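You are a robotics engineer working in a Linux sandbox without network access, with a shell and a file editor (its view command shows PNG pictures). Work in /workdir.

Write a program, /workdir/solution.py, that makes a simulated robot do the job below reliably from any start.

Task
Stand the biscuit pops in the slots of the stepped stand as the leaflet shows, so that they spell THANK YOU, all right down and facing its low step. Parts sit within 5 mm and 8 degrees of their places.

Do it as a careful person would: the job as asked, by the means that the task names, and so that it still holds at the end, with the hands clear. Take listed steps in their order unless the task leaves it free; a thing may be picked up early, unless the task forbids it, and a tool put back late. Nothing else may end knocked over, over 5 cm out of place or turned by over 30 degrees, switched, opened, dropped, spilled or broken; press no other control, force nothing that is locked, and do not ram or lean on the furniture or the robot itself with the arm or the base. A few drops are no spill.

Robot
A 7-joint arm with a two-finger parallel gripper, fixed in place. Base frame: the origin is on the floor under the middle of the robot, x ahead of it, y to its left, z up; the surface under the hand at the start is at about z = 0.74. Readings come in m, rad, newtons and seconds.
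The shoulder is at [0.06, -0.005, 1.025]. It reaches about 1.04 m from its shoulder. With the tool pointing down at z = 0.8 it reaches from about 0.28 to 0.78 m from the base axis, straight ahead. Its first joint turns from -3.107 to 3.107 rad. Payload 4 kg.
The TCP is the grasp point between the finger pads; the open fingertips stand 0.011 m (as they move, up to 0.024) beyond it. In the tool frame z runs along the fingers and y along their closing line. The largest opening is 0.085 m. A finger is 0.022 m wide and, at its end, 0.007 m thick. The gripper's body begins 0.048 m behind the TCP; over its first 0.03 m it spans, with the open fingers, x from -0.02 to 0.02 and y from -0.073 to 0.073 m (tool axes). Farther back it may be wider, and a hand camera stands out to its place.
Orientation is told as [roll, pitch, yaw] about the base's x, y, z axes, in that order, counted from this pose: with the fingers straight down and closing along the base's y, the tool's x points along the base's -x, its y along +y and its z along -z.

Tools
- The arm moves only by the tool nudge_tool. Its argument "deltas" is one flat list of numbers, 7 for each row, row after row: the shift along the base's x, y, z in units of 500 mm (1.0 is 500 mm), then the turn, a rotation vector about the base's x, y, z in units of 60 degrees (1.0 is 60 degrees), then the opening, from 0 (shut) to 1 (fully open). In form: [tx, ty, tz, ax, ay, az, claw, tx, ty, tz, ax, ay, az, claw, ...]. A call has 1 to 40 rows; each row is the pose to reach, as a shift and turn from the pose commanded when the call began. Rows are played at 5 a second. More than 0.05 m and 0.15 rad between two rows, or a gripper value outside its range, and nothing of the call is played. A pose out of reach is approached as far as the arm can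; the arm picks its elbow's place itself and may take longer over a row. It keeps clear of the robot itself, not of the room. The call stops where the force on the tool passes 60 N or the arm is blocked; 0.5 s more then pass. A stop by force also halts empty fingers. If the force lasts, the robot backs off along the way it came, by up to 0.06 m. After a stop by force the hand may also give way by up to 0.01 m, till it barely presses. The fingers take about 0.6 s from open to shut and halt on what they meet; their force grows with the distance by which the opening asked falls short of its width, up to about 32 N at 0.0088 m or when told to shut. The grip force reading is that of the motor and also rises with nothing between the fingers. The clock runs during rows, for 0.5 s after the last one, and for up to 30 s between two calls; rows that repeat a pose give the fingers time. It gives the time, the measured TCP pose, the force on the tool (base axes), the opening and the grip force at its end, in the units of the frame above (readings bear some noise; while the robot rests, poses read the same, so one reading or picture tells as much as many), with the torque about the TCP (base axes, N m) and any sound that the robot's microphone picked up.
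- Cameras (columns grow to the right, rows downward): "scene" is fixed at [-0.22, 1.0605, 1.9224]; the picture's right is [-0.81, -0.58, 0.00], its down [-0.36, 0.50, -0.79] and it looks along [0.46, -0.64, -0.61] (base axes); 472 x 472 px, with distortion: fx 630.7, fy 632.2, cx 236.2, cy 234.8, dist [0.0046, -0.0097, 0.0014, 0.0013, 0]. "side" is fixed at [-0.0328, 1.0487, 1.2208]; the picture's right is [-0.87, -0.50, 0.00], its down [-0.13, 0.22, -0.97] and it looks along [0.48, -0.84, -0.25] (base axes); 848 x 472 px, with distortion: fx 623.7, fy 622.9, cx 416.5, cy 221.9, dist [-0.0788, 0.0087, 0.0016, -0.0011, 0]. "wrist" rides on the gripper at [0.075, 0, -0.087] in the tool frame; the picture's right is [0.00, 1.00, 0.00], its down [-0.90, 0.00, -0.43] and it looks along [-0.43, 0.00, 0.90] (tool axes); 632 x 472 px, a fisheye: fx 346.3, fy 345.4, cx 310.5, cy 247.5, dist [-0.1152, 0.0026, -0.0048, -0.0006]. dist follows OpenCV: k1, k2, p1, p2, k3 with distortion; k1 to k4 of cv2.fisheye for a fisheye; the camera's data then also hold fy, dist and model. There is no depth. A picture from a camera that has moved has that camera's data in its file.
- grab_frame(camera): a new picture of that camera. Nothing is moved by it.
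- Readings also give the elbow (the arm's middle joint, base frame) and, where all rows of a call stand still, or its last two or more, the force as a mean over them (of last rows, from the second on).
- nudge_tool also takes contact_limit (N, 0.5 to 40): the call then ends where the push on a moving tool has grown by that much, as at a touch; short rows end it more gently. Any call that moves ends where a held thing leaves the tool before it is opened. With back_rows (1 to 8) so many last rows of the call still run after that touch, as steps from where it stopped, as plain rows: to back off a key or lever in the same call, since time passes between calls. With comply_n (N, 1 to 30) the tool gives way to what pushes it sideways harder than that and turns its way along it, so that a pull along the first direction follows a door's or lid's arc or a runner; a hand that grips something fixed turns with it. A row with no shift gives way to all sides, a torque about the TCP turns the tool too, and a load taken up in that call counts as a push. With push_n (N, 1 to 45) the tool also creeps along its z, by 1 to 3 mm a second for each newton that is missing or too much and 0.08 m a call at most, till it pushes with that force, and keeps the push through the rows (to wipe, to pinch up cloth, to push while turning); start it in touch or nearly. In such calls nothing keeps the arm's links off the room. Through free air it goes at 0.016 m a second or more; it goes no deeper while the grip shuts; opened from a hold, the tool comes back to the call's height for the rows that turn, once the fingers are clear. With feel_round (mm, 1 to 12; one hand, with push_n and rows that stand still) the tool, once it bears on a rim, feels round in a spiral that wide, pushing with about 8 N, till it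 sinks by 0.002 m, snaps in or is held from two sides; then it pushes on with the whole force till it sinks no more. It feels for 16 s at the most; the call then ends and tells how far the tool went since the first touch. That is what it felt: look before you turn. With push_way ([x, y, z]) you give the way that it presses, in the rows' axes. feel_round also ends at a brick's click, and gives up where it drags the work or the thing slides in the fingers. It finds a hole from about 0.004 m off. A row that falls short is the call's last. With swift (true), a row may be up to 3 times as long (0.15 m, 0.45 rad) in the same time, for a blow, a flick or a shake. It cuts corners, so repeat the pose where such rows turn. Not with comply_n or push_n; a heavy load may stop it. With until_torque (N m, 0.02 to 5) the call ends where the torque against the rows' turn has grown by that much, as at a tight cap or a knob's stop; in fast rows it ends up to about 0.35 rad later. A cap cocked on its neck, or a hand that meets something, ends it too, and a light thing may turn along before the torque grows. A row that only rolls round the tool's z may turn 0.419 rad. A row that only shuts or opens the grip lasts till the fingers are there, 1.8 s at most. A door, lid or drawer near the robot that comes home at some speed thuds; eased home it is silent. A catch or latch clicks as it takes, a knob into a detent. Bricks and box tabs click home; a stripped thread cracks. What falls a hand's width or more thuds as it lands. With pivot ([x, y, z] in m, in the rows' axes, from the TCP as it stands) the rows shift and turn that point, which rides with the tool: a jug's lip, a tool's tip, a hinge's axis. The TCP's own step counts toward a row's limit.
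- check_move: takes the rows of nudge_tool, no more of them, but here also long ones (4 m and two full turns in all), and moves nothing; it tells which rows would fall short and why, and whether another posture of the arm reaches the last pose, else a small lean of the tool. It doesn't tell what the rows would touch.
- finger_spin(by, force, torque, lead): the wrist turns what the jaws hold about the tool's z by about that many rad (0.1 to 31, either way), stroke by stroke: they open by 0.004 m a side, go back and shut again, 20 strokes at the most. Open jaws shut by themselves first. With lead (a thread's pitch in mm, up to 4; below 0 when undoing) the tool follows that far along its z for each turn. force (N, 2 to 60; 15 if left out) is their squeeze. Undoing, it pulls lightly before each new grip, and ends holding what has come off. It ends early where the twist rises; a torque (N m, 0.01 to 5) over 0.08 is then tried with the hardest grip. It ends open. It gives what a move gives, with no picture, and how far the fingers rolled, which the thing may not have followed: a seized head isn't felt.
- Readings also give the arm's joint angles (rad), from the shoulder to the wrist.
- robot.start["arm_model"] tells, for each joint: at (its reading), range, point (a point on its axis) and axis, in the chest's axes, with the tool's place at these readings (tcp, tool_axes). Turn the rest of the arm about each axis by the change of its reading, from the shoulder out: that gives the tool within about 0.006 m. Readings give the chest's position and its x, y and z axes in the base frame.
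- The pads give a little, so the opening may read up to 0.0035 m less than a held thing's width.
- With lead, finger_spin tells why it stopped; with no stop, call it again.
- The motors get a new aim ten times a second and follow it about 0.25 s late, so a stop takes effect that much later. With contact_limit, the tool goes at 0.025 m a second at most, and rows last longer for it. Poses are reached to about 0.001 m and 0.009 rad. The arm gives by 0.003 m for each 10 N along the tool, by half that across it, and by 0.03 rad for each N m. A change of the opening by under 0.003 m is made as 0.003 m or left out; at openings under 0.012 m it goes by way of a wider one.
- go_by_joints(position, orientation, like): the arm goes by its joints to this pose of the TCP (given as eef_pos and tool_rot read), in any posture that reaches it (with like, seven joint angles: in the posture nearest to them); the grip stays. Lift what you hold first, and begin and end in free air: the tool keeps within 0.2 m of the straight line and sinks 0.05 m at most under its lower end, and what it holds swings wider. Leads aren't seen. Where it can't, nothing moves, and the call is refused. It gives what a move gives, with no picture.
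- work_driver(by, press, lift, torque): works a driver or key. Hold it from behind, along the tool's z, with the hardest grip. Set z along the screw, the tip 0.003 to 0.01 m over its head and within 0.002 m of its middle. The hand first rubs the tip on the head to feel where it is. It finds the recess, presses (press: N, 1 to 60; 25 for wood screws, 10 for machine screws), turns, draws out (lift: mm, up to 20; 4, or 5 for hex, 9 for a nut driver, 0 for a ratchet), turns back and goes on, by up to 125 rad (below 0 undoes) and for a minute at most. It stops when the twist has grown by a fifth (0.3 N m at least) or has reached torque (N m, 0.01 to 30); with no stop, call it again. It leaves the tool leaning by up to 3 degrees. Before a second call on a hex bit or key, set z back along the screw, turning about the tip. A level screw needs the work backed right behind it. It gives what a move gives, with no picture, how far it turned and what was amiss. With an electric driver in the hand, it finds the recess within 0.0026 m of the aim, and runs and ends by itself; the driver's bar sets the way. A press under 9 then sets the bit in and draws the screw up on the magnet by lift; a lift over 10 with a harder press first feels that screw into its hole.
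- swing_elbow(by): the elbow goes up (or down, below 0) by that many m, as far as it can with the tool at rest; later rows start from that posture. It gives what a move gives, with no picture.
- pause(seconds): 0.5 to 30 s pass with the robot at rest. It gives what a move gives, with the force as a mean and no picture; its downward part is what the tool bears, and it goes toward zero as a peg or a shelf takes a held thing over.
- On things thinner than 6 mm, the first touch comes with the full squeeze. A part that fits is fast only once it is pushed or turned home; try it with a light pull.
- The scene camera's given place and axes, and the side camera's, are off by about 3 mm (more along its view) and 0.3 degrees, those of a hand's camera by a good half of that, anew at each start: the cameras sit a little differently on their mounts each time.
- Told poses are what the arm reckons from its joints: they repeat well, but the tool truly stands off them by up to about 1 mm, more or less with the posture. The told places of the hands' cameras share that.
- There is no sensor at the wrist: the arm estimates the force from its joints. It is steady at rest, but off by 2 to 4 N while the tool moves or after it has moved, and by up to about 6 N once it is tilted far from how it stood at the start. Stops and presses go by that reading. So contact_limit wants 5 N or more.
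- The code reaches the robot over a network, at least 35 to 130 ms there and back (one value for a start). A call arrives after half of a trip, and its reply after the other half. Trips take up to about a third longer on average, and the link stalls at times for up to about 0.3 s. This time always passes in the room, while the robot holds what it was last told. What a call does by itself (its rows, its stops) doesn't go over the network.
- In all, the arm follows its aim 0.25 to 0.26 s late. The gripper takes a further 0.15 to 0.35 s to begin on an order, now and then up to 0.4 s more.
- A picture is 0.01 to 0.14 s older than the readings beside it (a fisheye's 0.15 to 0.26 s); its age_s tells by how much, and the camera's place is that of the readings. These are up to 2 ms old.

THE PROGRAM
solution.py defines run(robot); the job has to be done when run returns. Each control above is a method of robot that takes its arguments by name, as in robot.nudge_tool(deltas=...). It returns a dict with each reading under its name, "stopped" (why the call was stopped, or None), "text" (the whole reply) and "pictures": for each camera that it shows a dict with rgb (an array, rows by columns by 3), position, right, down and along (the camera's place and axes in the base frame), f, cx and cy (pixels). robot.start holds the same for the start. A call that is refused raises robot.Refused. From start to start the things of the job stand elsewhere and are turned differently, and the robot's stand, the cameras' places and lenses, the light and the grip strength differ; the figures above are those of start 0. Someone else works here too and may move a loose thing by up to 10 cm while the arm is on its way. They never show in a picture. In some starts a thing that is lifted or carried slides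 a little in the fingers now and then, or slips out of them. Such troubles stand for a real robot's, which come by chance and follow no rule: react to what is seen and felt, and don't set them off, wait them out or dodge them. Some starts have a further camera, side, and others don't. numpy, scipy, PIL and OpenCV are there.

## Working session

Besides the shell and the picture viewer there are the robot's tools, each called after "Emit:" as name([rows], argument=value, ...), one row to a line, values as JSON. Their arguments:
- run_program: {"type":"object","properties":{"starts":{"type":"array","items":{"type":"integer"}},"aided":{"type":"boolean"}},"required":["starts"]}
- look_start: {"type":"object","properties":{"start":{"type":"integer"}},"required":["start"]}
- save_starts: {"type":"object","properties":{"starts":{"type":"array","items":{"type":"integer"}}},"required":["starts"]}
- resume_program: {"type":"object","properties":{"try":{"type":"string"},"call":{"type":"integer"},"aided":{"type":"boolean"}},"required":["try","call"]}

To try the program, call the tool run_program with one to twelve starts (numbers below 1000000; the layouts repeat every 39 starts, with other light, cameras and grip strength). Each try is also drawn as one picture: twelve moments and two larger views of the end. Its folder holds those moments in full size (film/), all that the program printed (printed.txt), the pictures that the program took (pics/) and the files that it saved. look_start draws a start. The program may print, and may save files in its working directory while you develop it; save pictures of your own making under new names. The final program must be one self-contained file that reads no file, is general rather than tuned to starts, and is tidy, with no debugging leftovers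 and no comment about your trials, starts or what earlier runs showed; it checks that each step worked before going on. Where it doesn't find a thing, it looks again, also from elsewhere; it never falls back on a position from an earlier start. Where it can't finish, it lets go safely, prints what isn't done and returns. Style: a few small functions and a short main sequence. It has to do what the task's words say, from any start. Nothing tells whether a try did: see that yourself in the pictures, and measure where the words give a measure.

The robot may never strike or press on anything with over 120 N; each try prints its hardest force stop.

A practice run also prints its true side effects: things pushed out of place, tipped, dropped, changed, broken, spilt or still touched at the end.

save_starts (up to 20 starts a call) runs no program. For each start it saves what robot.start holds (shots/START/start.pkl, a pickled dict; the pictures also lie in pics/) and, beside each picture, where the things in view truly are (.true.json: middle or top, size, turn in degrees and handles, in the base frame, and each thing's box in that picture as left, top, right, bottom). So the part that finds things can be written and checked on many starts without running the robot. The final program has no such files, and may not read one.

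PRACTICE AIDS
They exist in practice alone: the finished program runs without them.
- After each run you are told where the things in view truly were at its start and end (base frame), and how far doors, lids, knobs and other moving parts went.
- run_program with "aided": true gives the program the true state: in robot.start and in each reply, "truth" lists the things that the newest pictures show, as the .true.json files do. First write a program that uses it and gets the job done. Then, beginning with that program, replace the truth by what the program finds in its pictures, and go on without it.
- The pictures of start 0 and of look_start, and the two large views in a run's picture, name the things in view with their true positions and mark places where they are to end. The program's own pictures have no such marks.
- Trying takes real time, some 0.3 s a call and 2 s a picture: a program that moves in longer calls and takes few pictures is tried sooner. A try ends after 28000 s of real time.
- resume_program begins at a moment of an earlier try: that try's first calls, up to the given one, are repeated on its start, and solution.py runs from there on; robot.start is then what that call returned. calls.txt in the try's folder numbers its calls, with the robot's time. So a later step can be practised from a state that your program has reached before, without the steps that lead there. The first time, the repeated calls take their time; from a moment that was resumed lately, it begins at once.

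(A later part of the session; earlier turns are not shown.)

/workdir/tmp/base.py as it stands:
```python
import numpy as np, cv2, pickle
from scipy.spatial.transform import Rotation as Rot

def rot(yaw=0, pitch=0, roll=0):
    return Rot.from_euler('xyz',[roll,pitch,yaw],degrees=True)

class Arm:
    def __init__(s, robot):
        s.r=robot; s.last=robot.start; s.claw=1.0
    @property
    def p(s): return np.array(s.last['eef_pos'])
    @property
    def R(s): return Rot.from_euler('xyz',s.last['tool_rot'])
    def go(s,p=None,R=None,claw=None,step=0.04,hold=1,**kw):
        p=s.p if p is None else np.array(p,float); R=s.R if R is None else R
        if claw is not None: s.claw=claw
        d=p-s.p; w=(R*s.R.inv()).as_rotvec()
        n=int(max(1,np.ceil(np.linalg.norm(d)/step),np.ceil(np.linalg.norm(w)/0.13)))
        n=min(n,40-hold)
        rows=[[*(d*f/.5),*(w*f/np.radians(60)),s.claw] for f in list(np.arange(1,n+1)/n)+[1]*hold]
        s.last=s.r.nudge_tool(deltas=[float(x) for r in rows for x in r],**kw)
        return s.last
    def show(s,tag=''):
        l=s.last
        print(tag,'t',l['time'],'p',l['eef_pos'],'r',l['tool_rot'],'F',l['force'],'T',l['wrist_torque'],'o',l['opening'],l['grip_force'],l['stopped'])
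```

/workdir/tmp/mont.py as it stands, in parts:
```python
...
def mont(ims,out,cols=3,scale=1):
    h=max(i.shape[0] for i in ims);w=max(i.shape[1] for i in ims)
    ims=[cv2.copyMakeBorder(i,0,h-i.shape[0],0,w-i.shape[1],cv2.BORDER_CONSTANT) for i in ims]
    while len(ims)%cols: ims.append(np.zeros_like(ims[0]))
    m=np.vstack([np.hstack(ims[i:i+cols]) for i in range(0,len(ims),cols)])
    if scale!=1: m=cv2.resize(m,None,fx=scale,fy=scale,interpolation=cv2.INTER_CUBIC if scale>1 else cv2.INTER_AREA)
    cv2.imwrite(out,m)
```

View /workdir/tmp/a.png

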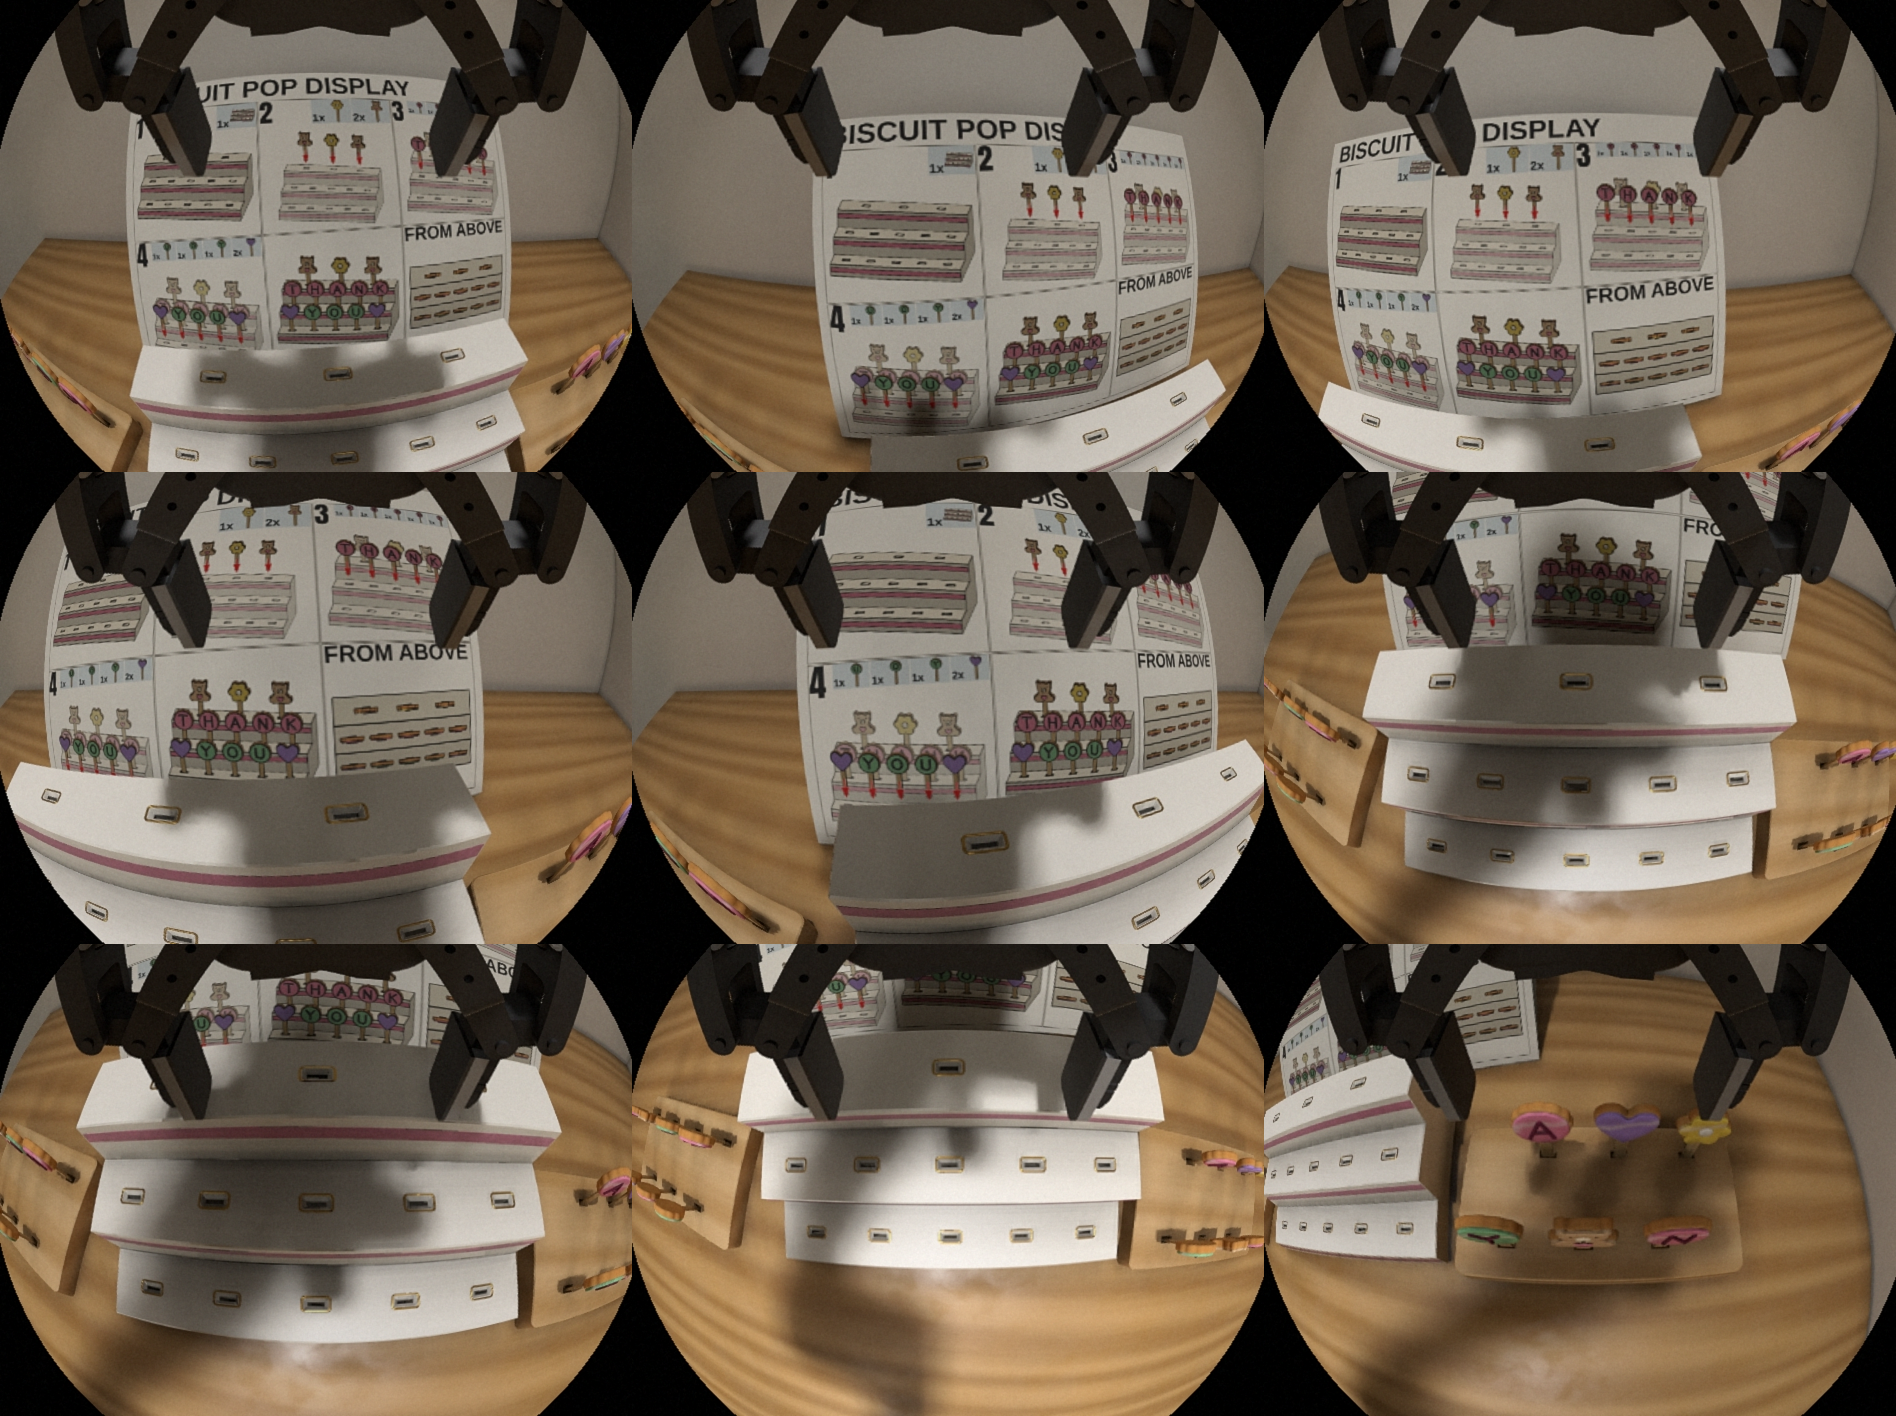

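View /workdir/tmp/b.png

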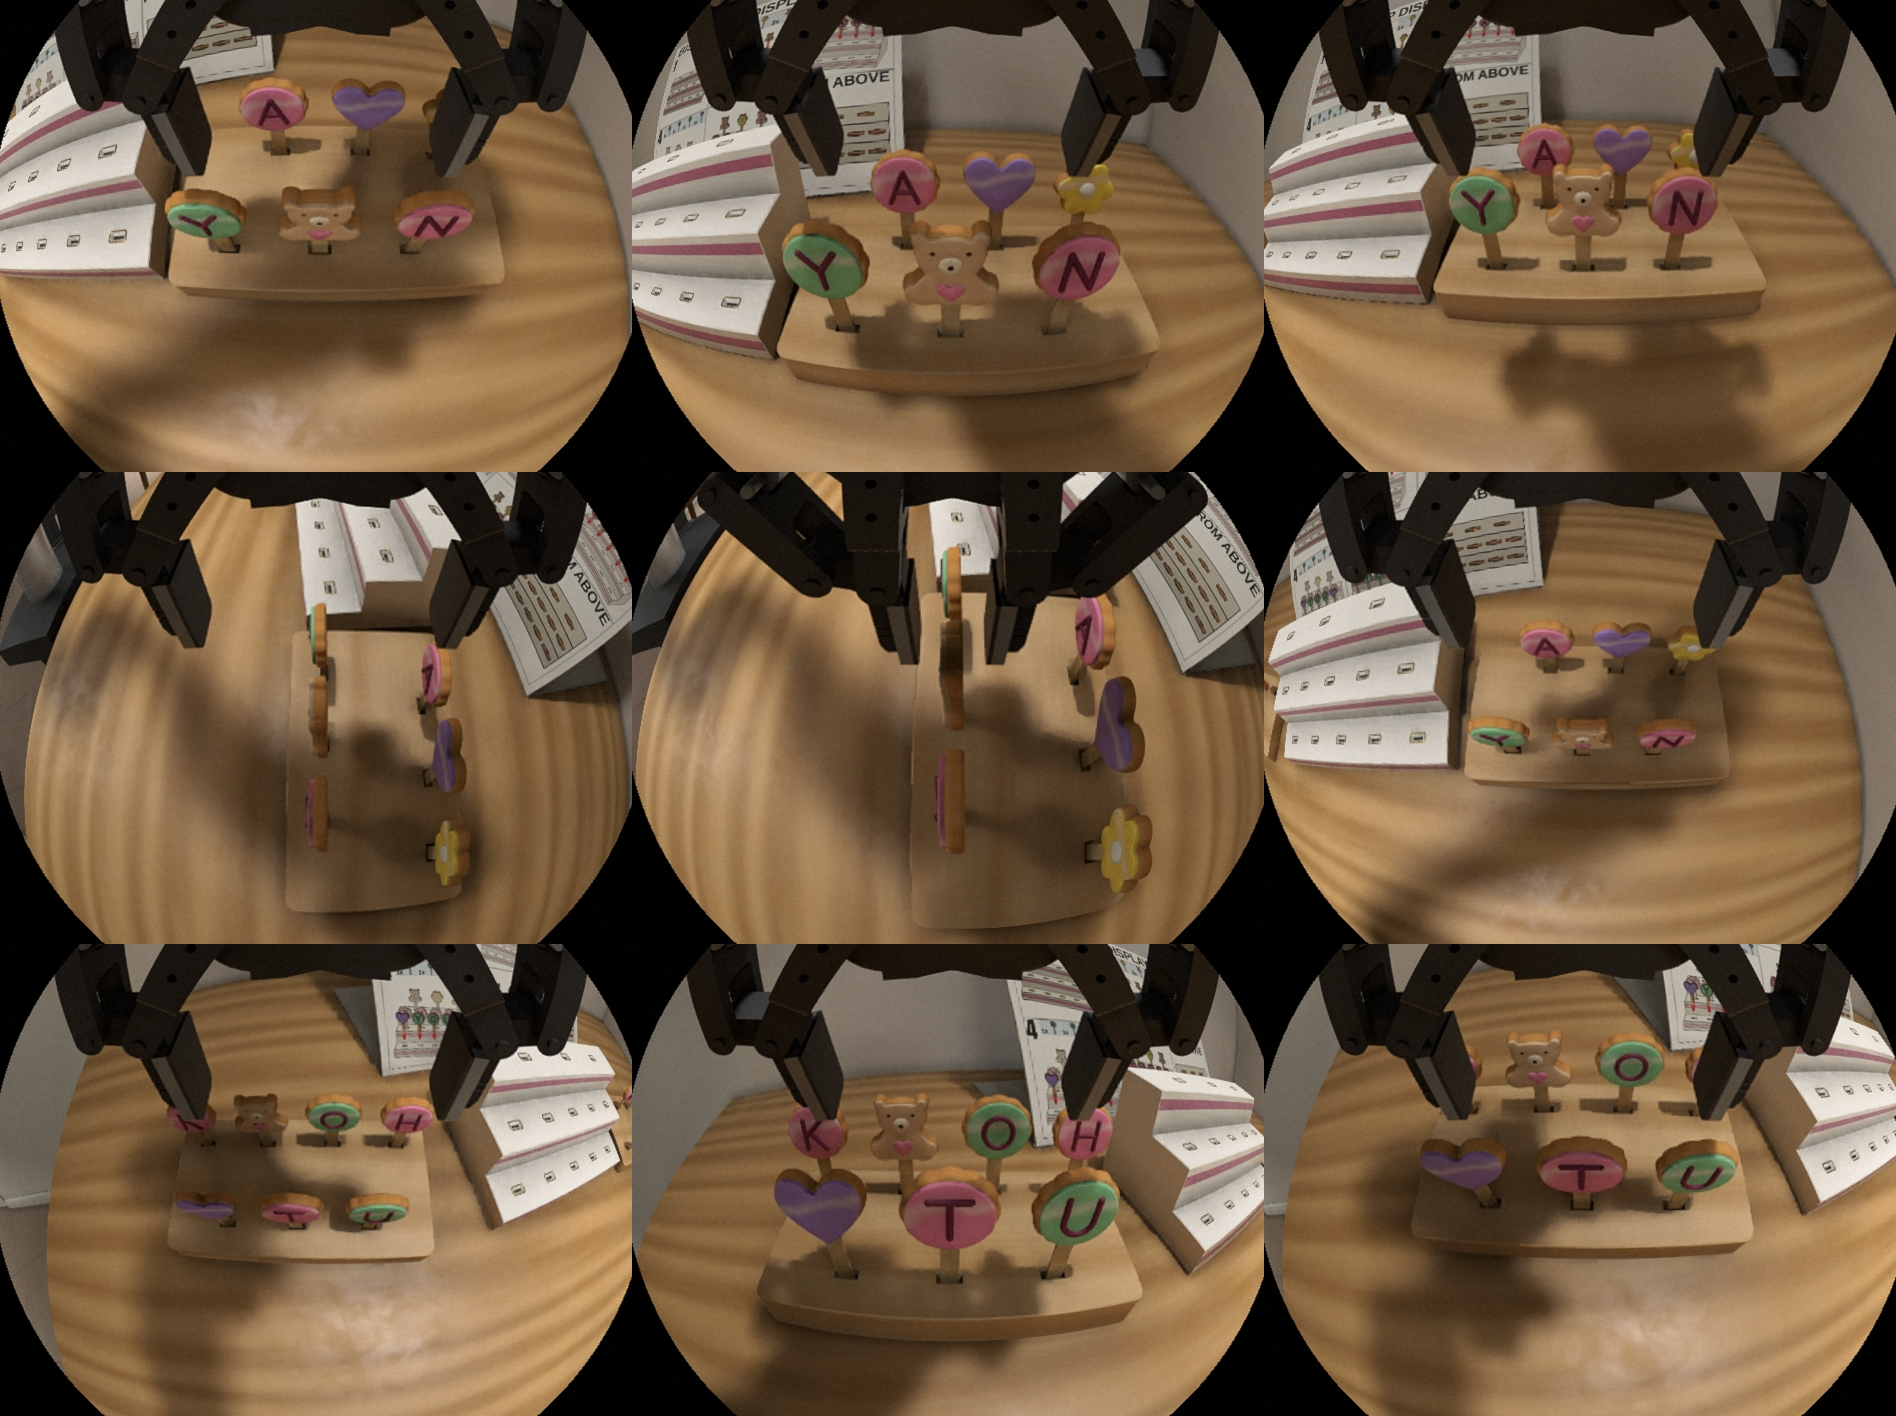

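```bash
cd /workdir; cat > tmp/cam.py <<'E'
import numpy as np, cv2, pickle
def axes(c): return np.array([c['right'],c['down'],c['along']])
def project(c,P):
    q=(np.asarray(P,float)-c['position'])@axes(c).T
    k=c['dist']
    if c['model']=='fisheye':
        r=np.hypot(q[...,0],q[...,1])+1e-12; th=np.arctan2(r,q[...,2]); t2=th*th
        s=th*(1+t2*(k[0]+t2*(k[1]+t2*(k[2]+t2*k[3]))))/r
        x,y=q[...,0]*s,q[...,1]*s
    else:
        x,y=q[...,0]/q[...,2],q[...,1]/q[...,2]; r2=x*x+y*y
        s=1+r2*(k[0]+r2*(k[1]+r2*k[4]))
        x,y=x*s+2*k[2]*x*y+k[3]*(r2+2*x*x), y*s+k[2]*(r2+2*y*y)+2*k[3]*x*y
    return np.stack([c['cx']+c['f']*x,c['cy']+c['fy']*y],-1)
def rays(c,px):
    px=np.asarray(px,float); x=(px[...,0]-c['cx'])/c['f']; y=(px[...,1]-c['cy'])/c['fy']
    k=c['dist']; rd=np.hypot(x,y)+1e-12
    ths=np.linspace(0,1.45,600); t2=ths**2
    th=np.interp(rd,ths*(1+t2*(k[0]+t2*(k[1]+t2*(k[2]+t2*k[3])))),ths)
    return np.stack([x/rd*np.sin(th),y/rd*np.sin(th),np.cos(th)],-1)@axes(c)
def rect(c,o,u,v,w,h,res):
    "image of plane: centre o, right u, up v"
    a=(np.arange(int(w/res)+1)*res-w/2); b=-(np.arange(int(h/res)+1)*res-h/2)
    P=np.array(o)+a[None,:,None]*np.array(u)+b[:,None,None]*np.array(v)
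    m=project(c,P).astype(np.float32)
    return cv2.remap(c['rgb'],m[...,0],m[...,1],cv2.INTER_CUBIC)
def grid(im,w,h,res,step=0.005):
    im=np.ascontiguousarray(im[...,::-1]); ov=im.copy()
    for i in range(-int(w/2/step),int(w/2/step)+1):
        x=int(round((i*step+w/2)/res)); cv2.line(ov,(x,0),(x,im.shape[0]),(0,0,255) if i==0 else (255,255,0),1)
    for i in range(-int(h/2/step),int(h/2/step)+1):
        y=int(round((-i*step+h/2)/res)); cv2.line(ov,(0,y),(im.shape[1],y),(0,0,255) if i==0 else (255,255,0),1)
    return cv2.addWeighted(im,.7,ov,.3,0)
E
cat > tmp/t1.py <<'E'
import sys;sys.path.insert(0,'tmp')
from cam import *; from mont import mont
L=lambda k:pickle.load(open(f'runs/004_start0/f{k}.pkl','rb'))['pictures']['wrist']
a=np.radians(-84);u=np.array([np.cos(a),np.sin(a),0]);v=np.array([-np.sin(a),np.cos(a),0])
c0=np.array([0.623,-0.017,0])
from scipy.ndimage import center_of_mass
# slot centres by hand (in 180-rotated pics), triangulated
pts={5:[(177,210),(312,209),(449,212),(154,303),(226,309),(311,314),(398,312),(473,306),(172,375),(238,384),(312,388),(387,386),(454,378)],
6:[None,(316,131),None,(132,253),(214,257),(316,259),(418,258),(502,255),(152,345),(227,354),(315,359),(404,357),(482,348)],
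7:[None,(316,123),None,(163,221),(234,221),(316,221),(400,221),(472,221),(183,289),(247,292),(317,294),(388,293),(453,291)],
0:[(213,376),(338,374),(453,355)]+[None]*10,
8:[None]*13}
for i in range(13):
    A=np.zeros((3,3));b=np.zeros(3)
    for k,p in pts.items():
        if p[i] is None: continue
        c=L(k);d=rays(c,[631-p[i][0],471-p[i][1]]);M=np.eye(3)-np.outer(d,d);A+=M;b+=M@c['position']
    X=np.linalg.solve(A,b)-c0;print(i,np.round([X@u*1e3,X@v*1e3,X[2]*1e3],1))
ims=[]
for k,vv,z in [(6,.05,.85),(6,0,.81),(6,-.05,.77),(7,.05,.85),(7,0,.81),(7,-.05,.77)]:
    ims.append(grid(rect(L(k),c0+v*vv+[0,0,z],u,v,.32,.06,.0002),.32,.06,.0002,.01))
mont(ims,'tmp/a.png',1)
ims=[]
for k,o in [(10,[0.572,-.222,.80]),(10,[0.572,-.28,.80]),(11,[0.572,-.28,.80]),(11,[0.572,-.338,.80]),(10,[0.648,-.309,.80]),(10,[0.648,-.367,.80])]:
    ims.append(grid(rect(L(k),o,[0,-1,0],[0,0,1],.06,.1,.0002),.06,.1,.0002,.005))
mont(ims,'tmp/b.png',6)
E
python3 tmp/t1.py
```

```text
0 [-79.7  49.2 852.1]
1 [-3.000e-01  5.090e+01  8.472e+02]
2 [ 78.7  48.7 850.9]
3 [-1.102e+02  4.000e-01  8.064e+02]
4 [-5.490e+01  1.000e-01  8.076e+02]
5 [-8.000e-01 -1.300e+00  8.113e+02]
6 [ 52.3  -1.5 811.9]
7 [105.   -1.7 812.6]
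8 [-111.7  -51.2  764.5]
9 [-53.3 -50.1 775.3]
10 [ -1.  -50.1 782. ]
11 [ 50.6 -50.8 778.4]
12 [101.4 -51.6 781.9]
```

View /workdir/tmp/a.png

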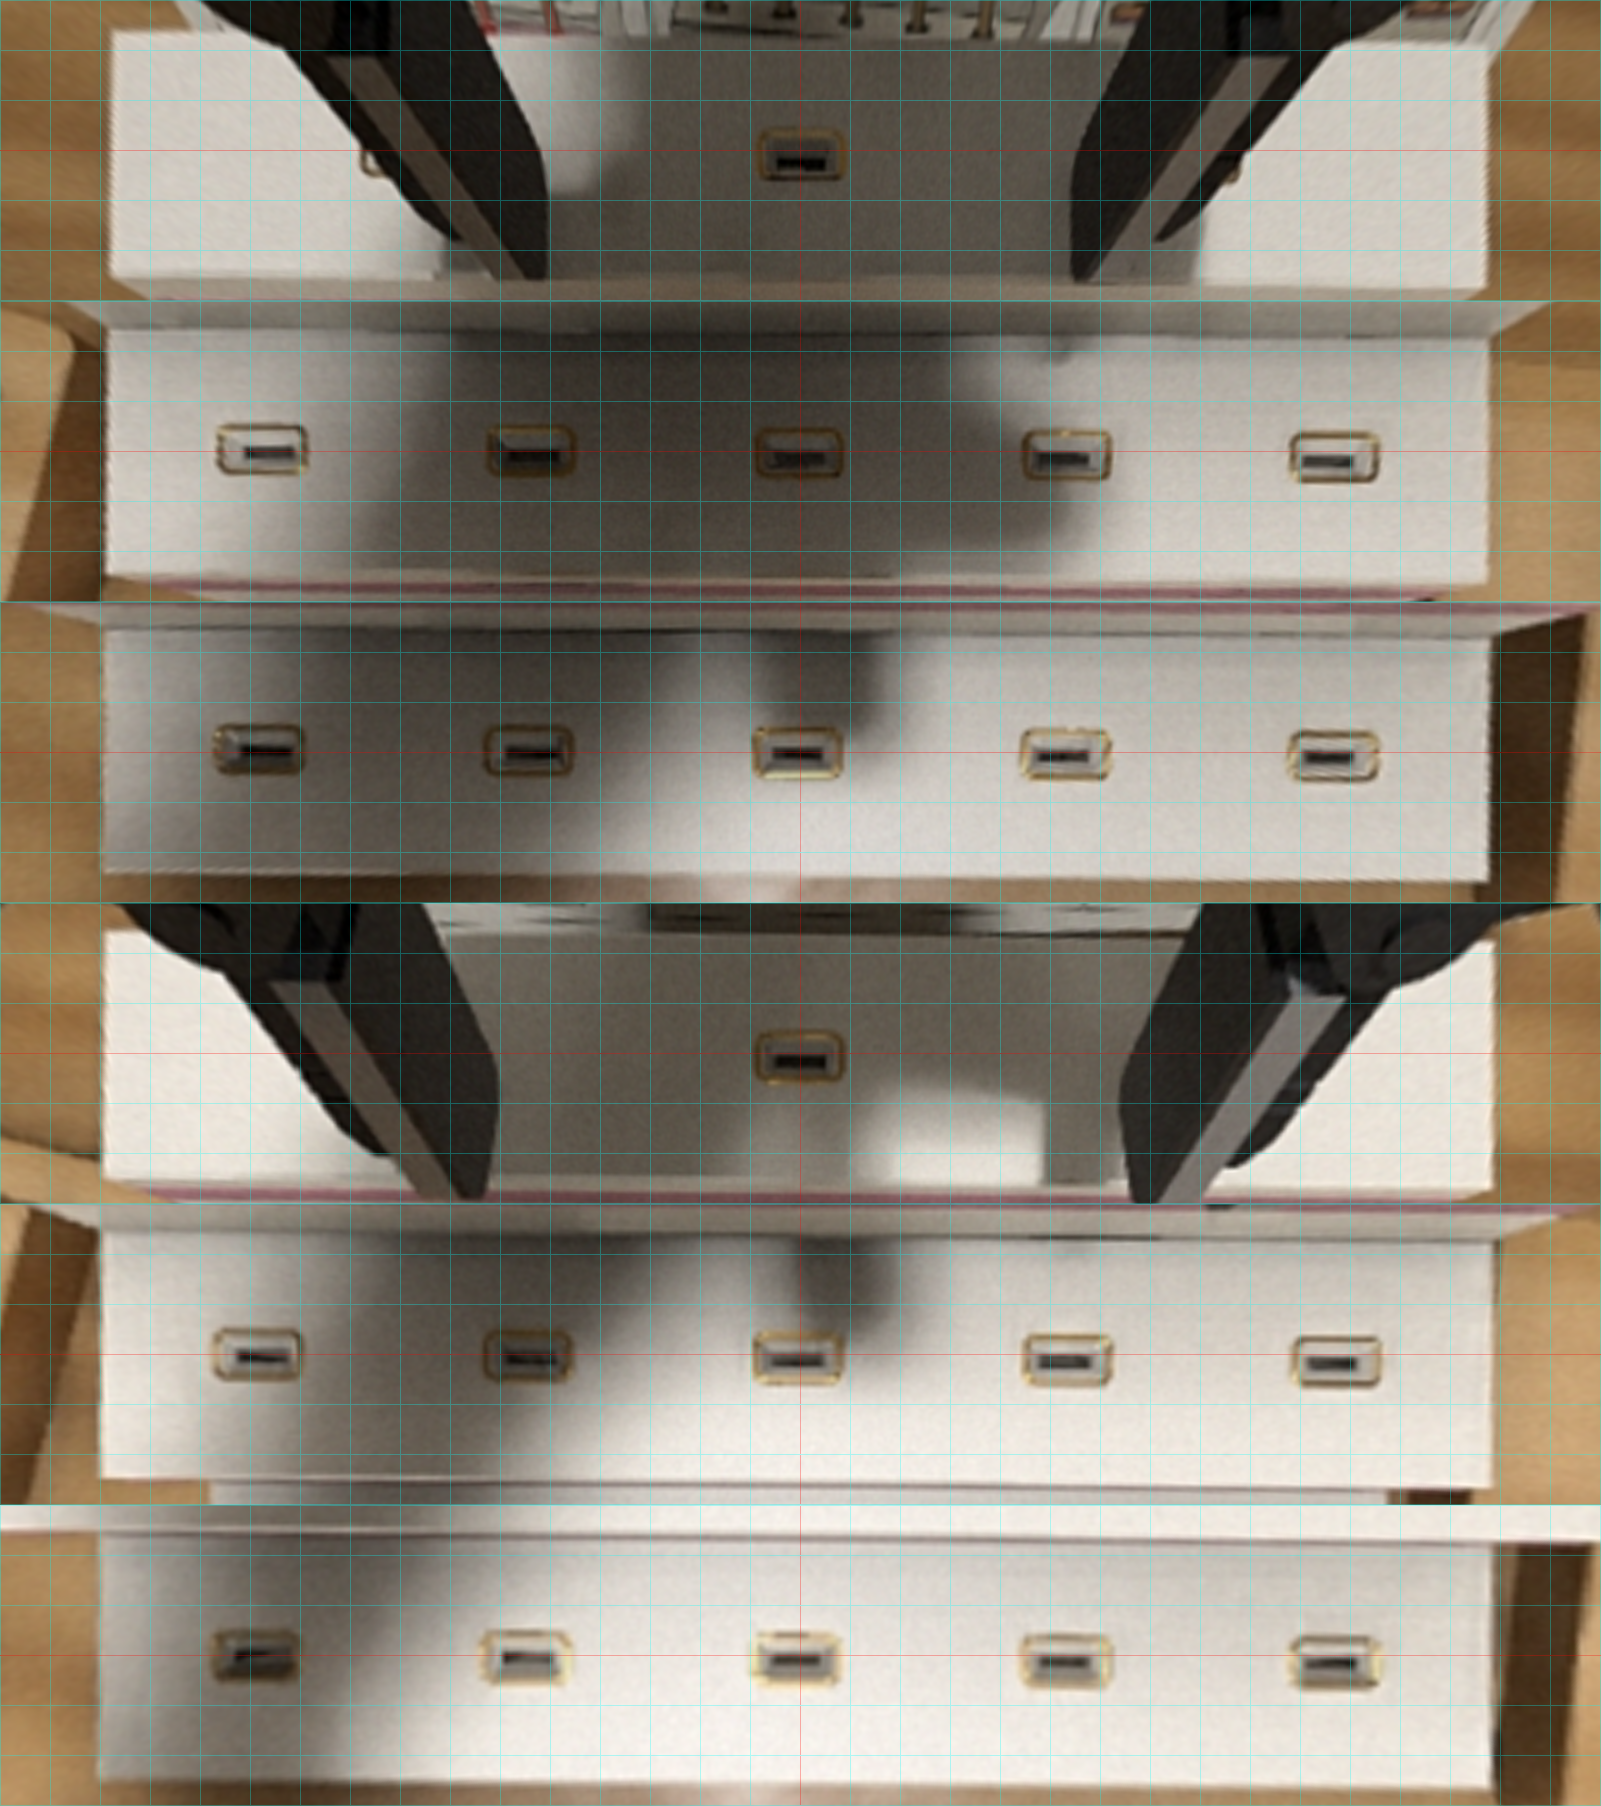

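View /workdir/tmp/b.png

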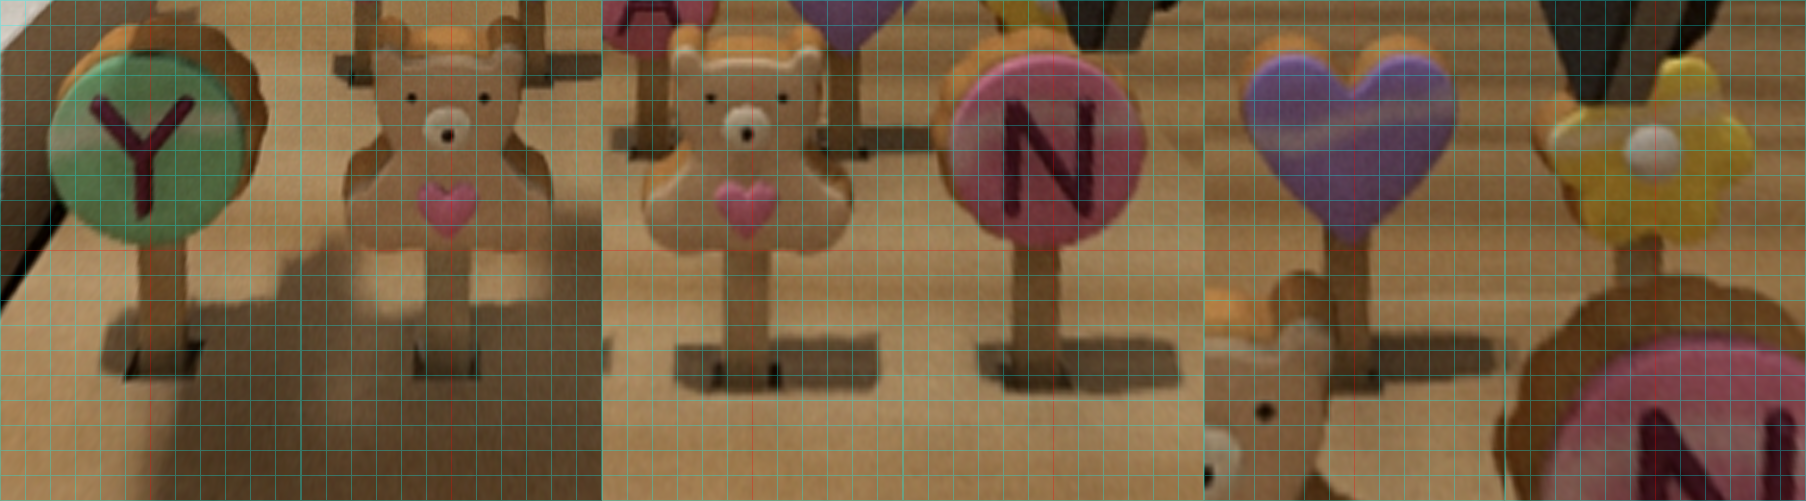

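```bash
cd /workdir; cat tmp/base.py > solution.py; cat >> solution.py <<'E'
def run(robot):
    a=Arm(robot)
    T=robot.start['truth']
    k=[0]
    def pic(cam='wrist',tag=''):
        f=robot.grab_frame(camera=cam); f['state']=a.last
        pickle.dump(f,open(f'f{k[0]}.pkl','wb')); print('pic',k[0],cam,tag); k[0]+=1
        return f['truth']
    def get(T,n): return [t for t in T if t['name'].startswith(n)]
    st=get(T,'stepped')[0]; sy=np.radians(-84.3); u=np.array([np.cos(sy),np.sin(sy),0]); v=np.array([-np.sin(sy),np.cos(sy),0])
    sc=np.array([*st['centre'][:2],0])-0.001*v
    a.go([0.3,0.3,1.1],rot(60)); a.go([0.2,0.6,1.1],rot(120),0.0,hold=5); a.show()
    pic('side','shut'); pic()
    a.go(claw=11/85,hold=5); a.show(); pic('side','11');pic()
    a.go(claw=20/85,hold=5); a.show(); pic('side','20');pic()
    a.go([0.45,0.2,1.05],rot(90))
    for name,su,sv,z in [('flower',0,.05,.85),('letter a',0,0,.81)]:
        t=get(T,name)[0]; c=np.array(t['centre']); top=t['foot_top_z'][1]
        R=rot(t['yaw']+180)
        zg=0.746+0.096+0.006
        a.go([c[0],c[1],0.98],R,25/85)
        a.go([c[0],c[1],0.885],R); a.go([c[0],c[1],0.885],R); a.show('above'); pic()
        a.go([c[0],c[1],zg],R,step=.02);a.go([c[0],c[1],zg],R); a.show('down'); pic()
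        a.go([c[0],c[1],zg],R,claw=0,hold=4); a.show('shut'); print(get(pic(),name))
        a.go([c[0],c[1],zg+.04],R,step=.01); a.show('lift'); print(get(pic(),name))
        a.go([c[0],c[1],1.04],R)
        a.go([0.45,0.2,1.08],rot(60));a.go([0.2,0.6,1.1],rot(30));  a.show('shown');print(get(pic('side'),name)); pic('scene'); pic()
        a.go([0.2,0.6,1.1],rot(120));print(get(pic('side'),name))
        a.go([0.45,0.2,1.08],rot(90))
        s=sc+u*su+v*sv; R=rot(np.degrees(sy)+180); L=zg-0.746
        a.go([s[0],s[1],1.04],R)
        a.go([s[0],s[1],z+L+.01],R);a.go([s[0],s[1],z+L+.01],R); a.show('over'); print(s,get(pic(),name))
        a.go([s[0],s[1],z+L+.003],R);a.show('over'); pic()
        for d in range(3,40,3):
            r=a.go([s[0],s[1],z+L-d*.001],R,step=.003,contact_limit=8); a.show(d)
            if r['stopped']: break
        print(r['text'])
        print(get(pic(),name)); pic('side')
        a.go(claw=18/85,hold=4); a.show('open'); T2=pic(); print(get(T2,name),get(T2,'flower'),get(T2,'stepped')); pic('side')
        a.go(a.p+[0,0,.08],step=.02);T2=pic(); print(get(T2,name),get(T2,'flower'),get(T2,'stepped'))
E
```

```text
(no output)
```

Emit:
run_program(starts=[0], aided=true)

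```text
start 0: the program ran to its end; ended at 122 s after 99 calls; force stops 0; side effects: none; picture: runs/005_start0/film.png
truly, at the start (base frame, m): stepped stand middle [0.623, -0.017, 0.795], turned -84.0 degrees; teddy biscuit pop middle [0.644, 0.316, 0.794], turned -99.0 degrees; flower biscuit pop middle [0.652, -0.367, 0.793], turned -90.0 degrees; teddy biscuit pop middle [0.576, -0.28, 0.794], turned -90.0 degrees; letter t biscuit pop middle [0.563, 0.3, 0.794], turned -99.0 degrees; letter h biscuit pop middle [0.624, 0.202, 0.794], turned -99.0 degrees; letter a biscuit pop middle [0.651, -0.251, 0.794], turned -90.0 degrees; letter n biscuit pop middle [0.575, -0.338, 0.794], turned -90.0 degrees; letter k biscuit pop middle [0.652, 0.374, 0.794], turned -99.0 degrees; heart biscuit pop middle [0.573, 0.357, 0.793], turned -99.0 degrees; letter y biscuit pop middle [0.575, -0.222, 0.794], turned -90.0 degrees; letter o biscuit pop middle [0.634, 0.259, 0.794], turned -99.0 degrees; letter u biscuit pop middle [0.554, 0.243, 0.794], turned -99.0 degrees; heart biscuit pop middle [0.652, -0.309, 0.793], turned -90.0 degrees; waiting block middle [0.616, -0.295, 0.754], turned -90.0 degrees
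truly, at the end (base frame, m): stepped stand middle [0.623, -0.017, 0.795], turned -84.0 degrees; teddy biscuit pop middle [0.644, 0.316, 0.794], turned -99.0 degrees; flower biscuit pop middle [0.674, -0.013, 0.875], turned -84.0 degrees; teddy biscuit pop middle [0.575, -0.28, 0.794], turned -90.0 degrees; letter t biscuit pop middle [0.563, 0.3, 0.794], turned -99.0 degrees; letter h biscuit pop middle [0.624, 0.202, 0.794], turned -99.0 degrees; letter a biscuit pop middle [0.619, -0.018, 0.836], turned -84.0 degrees; letter n biscuit pop middle [0.574, -0.338, 0.794], turned -90.0 degrees; letter k biscuit pop middle [0.652, 0.374, 0.794], turned -99.0 degrees; heart biscuit pop middle [0.573, 0.357, 0.793], turned -99.0 degrees; letter y biscuit pop middle [0.574, -0.222, 0.794], turned -90.0 degrees; letter o biscuit pop middle [0.634, 0.259, 0.794], turned -99.0 degrees; letter u biscuit pop middle [0.554, 0.243, 0.794], turned -99.0 degrees; heart biscuit pop middle [0.651, -0.309, 0.793], turned -90.0 degrees; pop display leaflet middle [0.852, -0.011, 0.873], turned -83.0 degrees; waiting block middle [0.616, -0.295, 0.754], turned -90.0 degrees
2.1] T [-0.14, 0.29, -0.08] o 0.0092 31.7 None
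27 t 113.8 p [0.6217, -0.0181, 0.8844] r [0.0, 0.007, 1.668] F [-2.5, 2.1, 1.0] T [-0.2, 0.18, 0.01] o 0.0092 31.5 None
30 t 114.8 p [0.6216, -0.0178, 0.8813] r [0.0, 0.002, 1.674] F [-1.8, 0.0, 0.5] T [-0.19, 0.21, -0.02] o 0.0092 32.3 None
33 t 116.0 p [0.6218, -0.0176, 0.881] r [0.002, 0.002, 1.67] F [-3.8, -0.5, 3.3] T [-0.27, 0.38, 0.01] o 0.0092 31.6 None
36 t 117.3 p [0.6218, -0.0182, 0.881] r [0.002, 0.002, 1.669] F [0.2, 0.3, -0.9] T [-0.12, 0.23, -0.12] o 0.0092 31.7 stopped in row 3: the force on the tool changed by as much as was asked; the commanded pose now lies on the row's line, as far along as the tool got
time: 117.3
eef_pos: [0.6218, -0.0182, 0.881]
tool_rot: [0.002, 0.002, 1.669]
force: [0.2, 0.3, -0.9]
wrist_torque: [-0.12, 0.23, -0.12]
opening: 0.0092
grip_force: 31.7
joint angles: [0.454, 0.908, 1.0, 1.335, -0.757, 1.297, -0.909]
elbow: [0.365, 0.1391, 1.28]
joints allow a turn about the tool's z of: [2.269, -5.061]
chest position: [0.0001, -0.0002, 1.025]
chest axes: [[1.0, 0.0, 0.0], [0.0, 1.0, 0.0], [0.0, 0.0, 1.0]]
stopped in row 3: the force on the tool changed by as much as was asked; the commanded pose now lies on the row's line, as far along as the tool got
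pic 31 wrist 
[{'name': 'letter a biscuit pop', 'centre': [0.622, -0.018, 0.836], 'size': [0.044, 0.011, 0.096], 'yaw': -84.0, 'tilt': 0, 'foot_top_z': [0.788, 0.884]}]
pic 32 side 
open t 119.7 p [0.6222, -0.0172, 0.8808] r [0.0, 0.002, 1.67] F [-1.5, 0.7, -0.3] T [-0.13, 0.12, -0.02] o 0.018 0.0 None
pic 33 wrist 
[{'name': 'letter a biscuit pop', 'centre': [0.62, -0.018, 0.836], 'size': [0.044, 0.011, 0.096], 'yaw': -84.0, 'tilt': 2, 'foot_top_z': [0.788, 0.884]}] [{'name': 'flower biscuit pop', 'centre': [0.674, -0.013, 0.875], 'size': [0.044, 0.009, 0.094], 'yaw': -84.0, 'tilt': 4, 'foot_top_z': [0.828, 0.922]}] [{'name': 'stepped stand', 'centre': [0.623, -0.017, 0.795], 'size': [0.28, 0.15, 0.11], 'yaw': -84.0, 'tilt': 0, 'foot_top_z': [0.74, 0.85]}]
pic 34 side 
pic 35 wrist 
[{'name': 'letter a biscuit pop', 'centre': [0.619, -0.018, 0.836], 'size': [0.044, 0.011, 0.096], 'yaw': -84.0, 'tilt': 4, 'foot_top_z': [0.788, 0.884]}] [{'name': 'flower biscuit pop', 'centre': [0.674, -0.013, 0.875], 'size': [0.044, 0.009, 0.094], 'yaw': -84.0, 'tilt': 4, 'foot_top_z': [0.828, 0.922]}] [{'name': 'stepped stand', 'centre': [0.623, -0.017, 0.795], 'size': [0.28, 0.15, 0.11], 'yaw': -84.0, 'tilt': 0, 'foot_top_z': [0.74, 0.85]}]
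```

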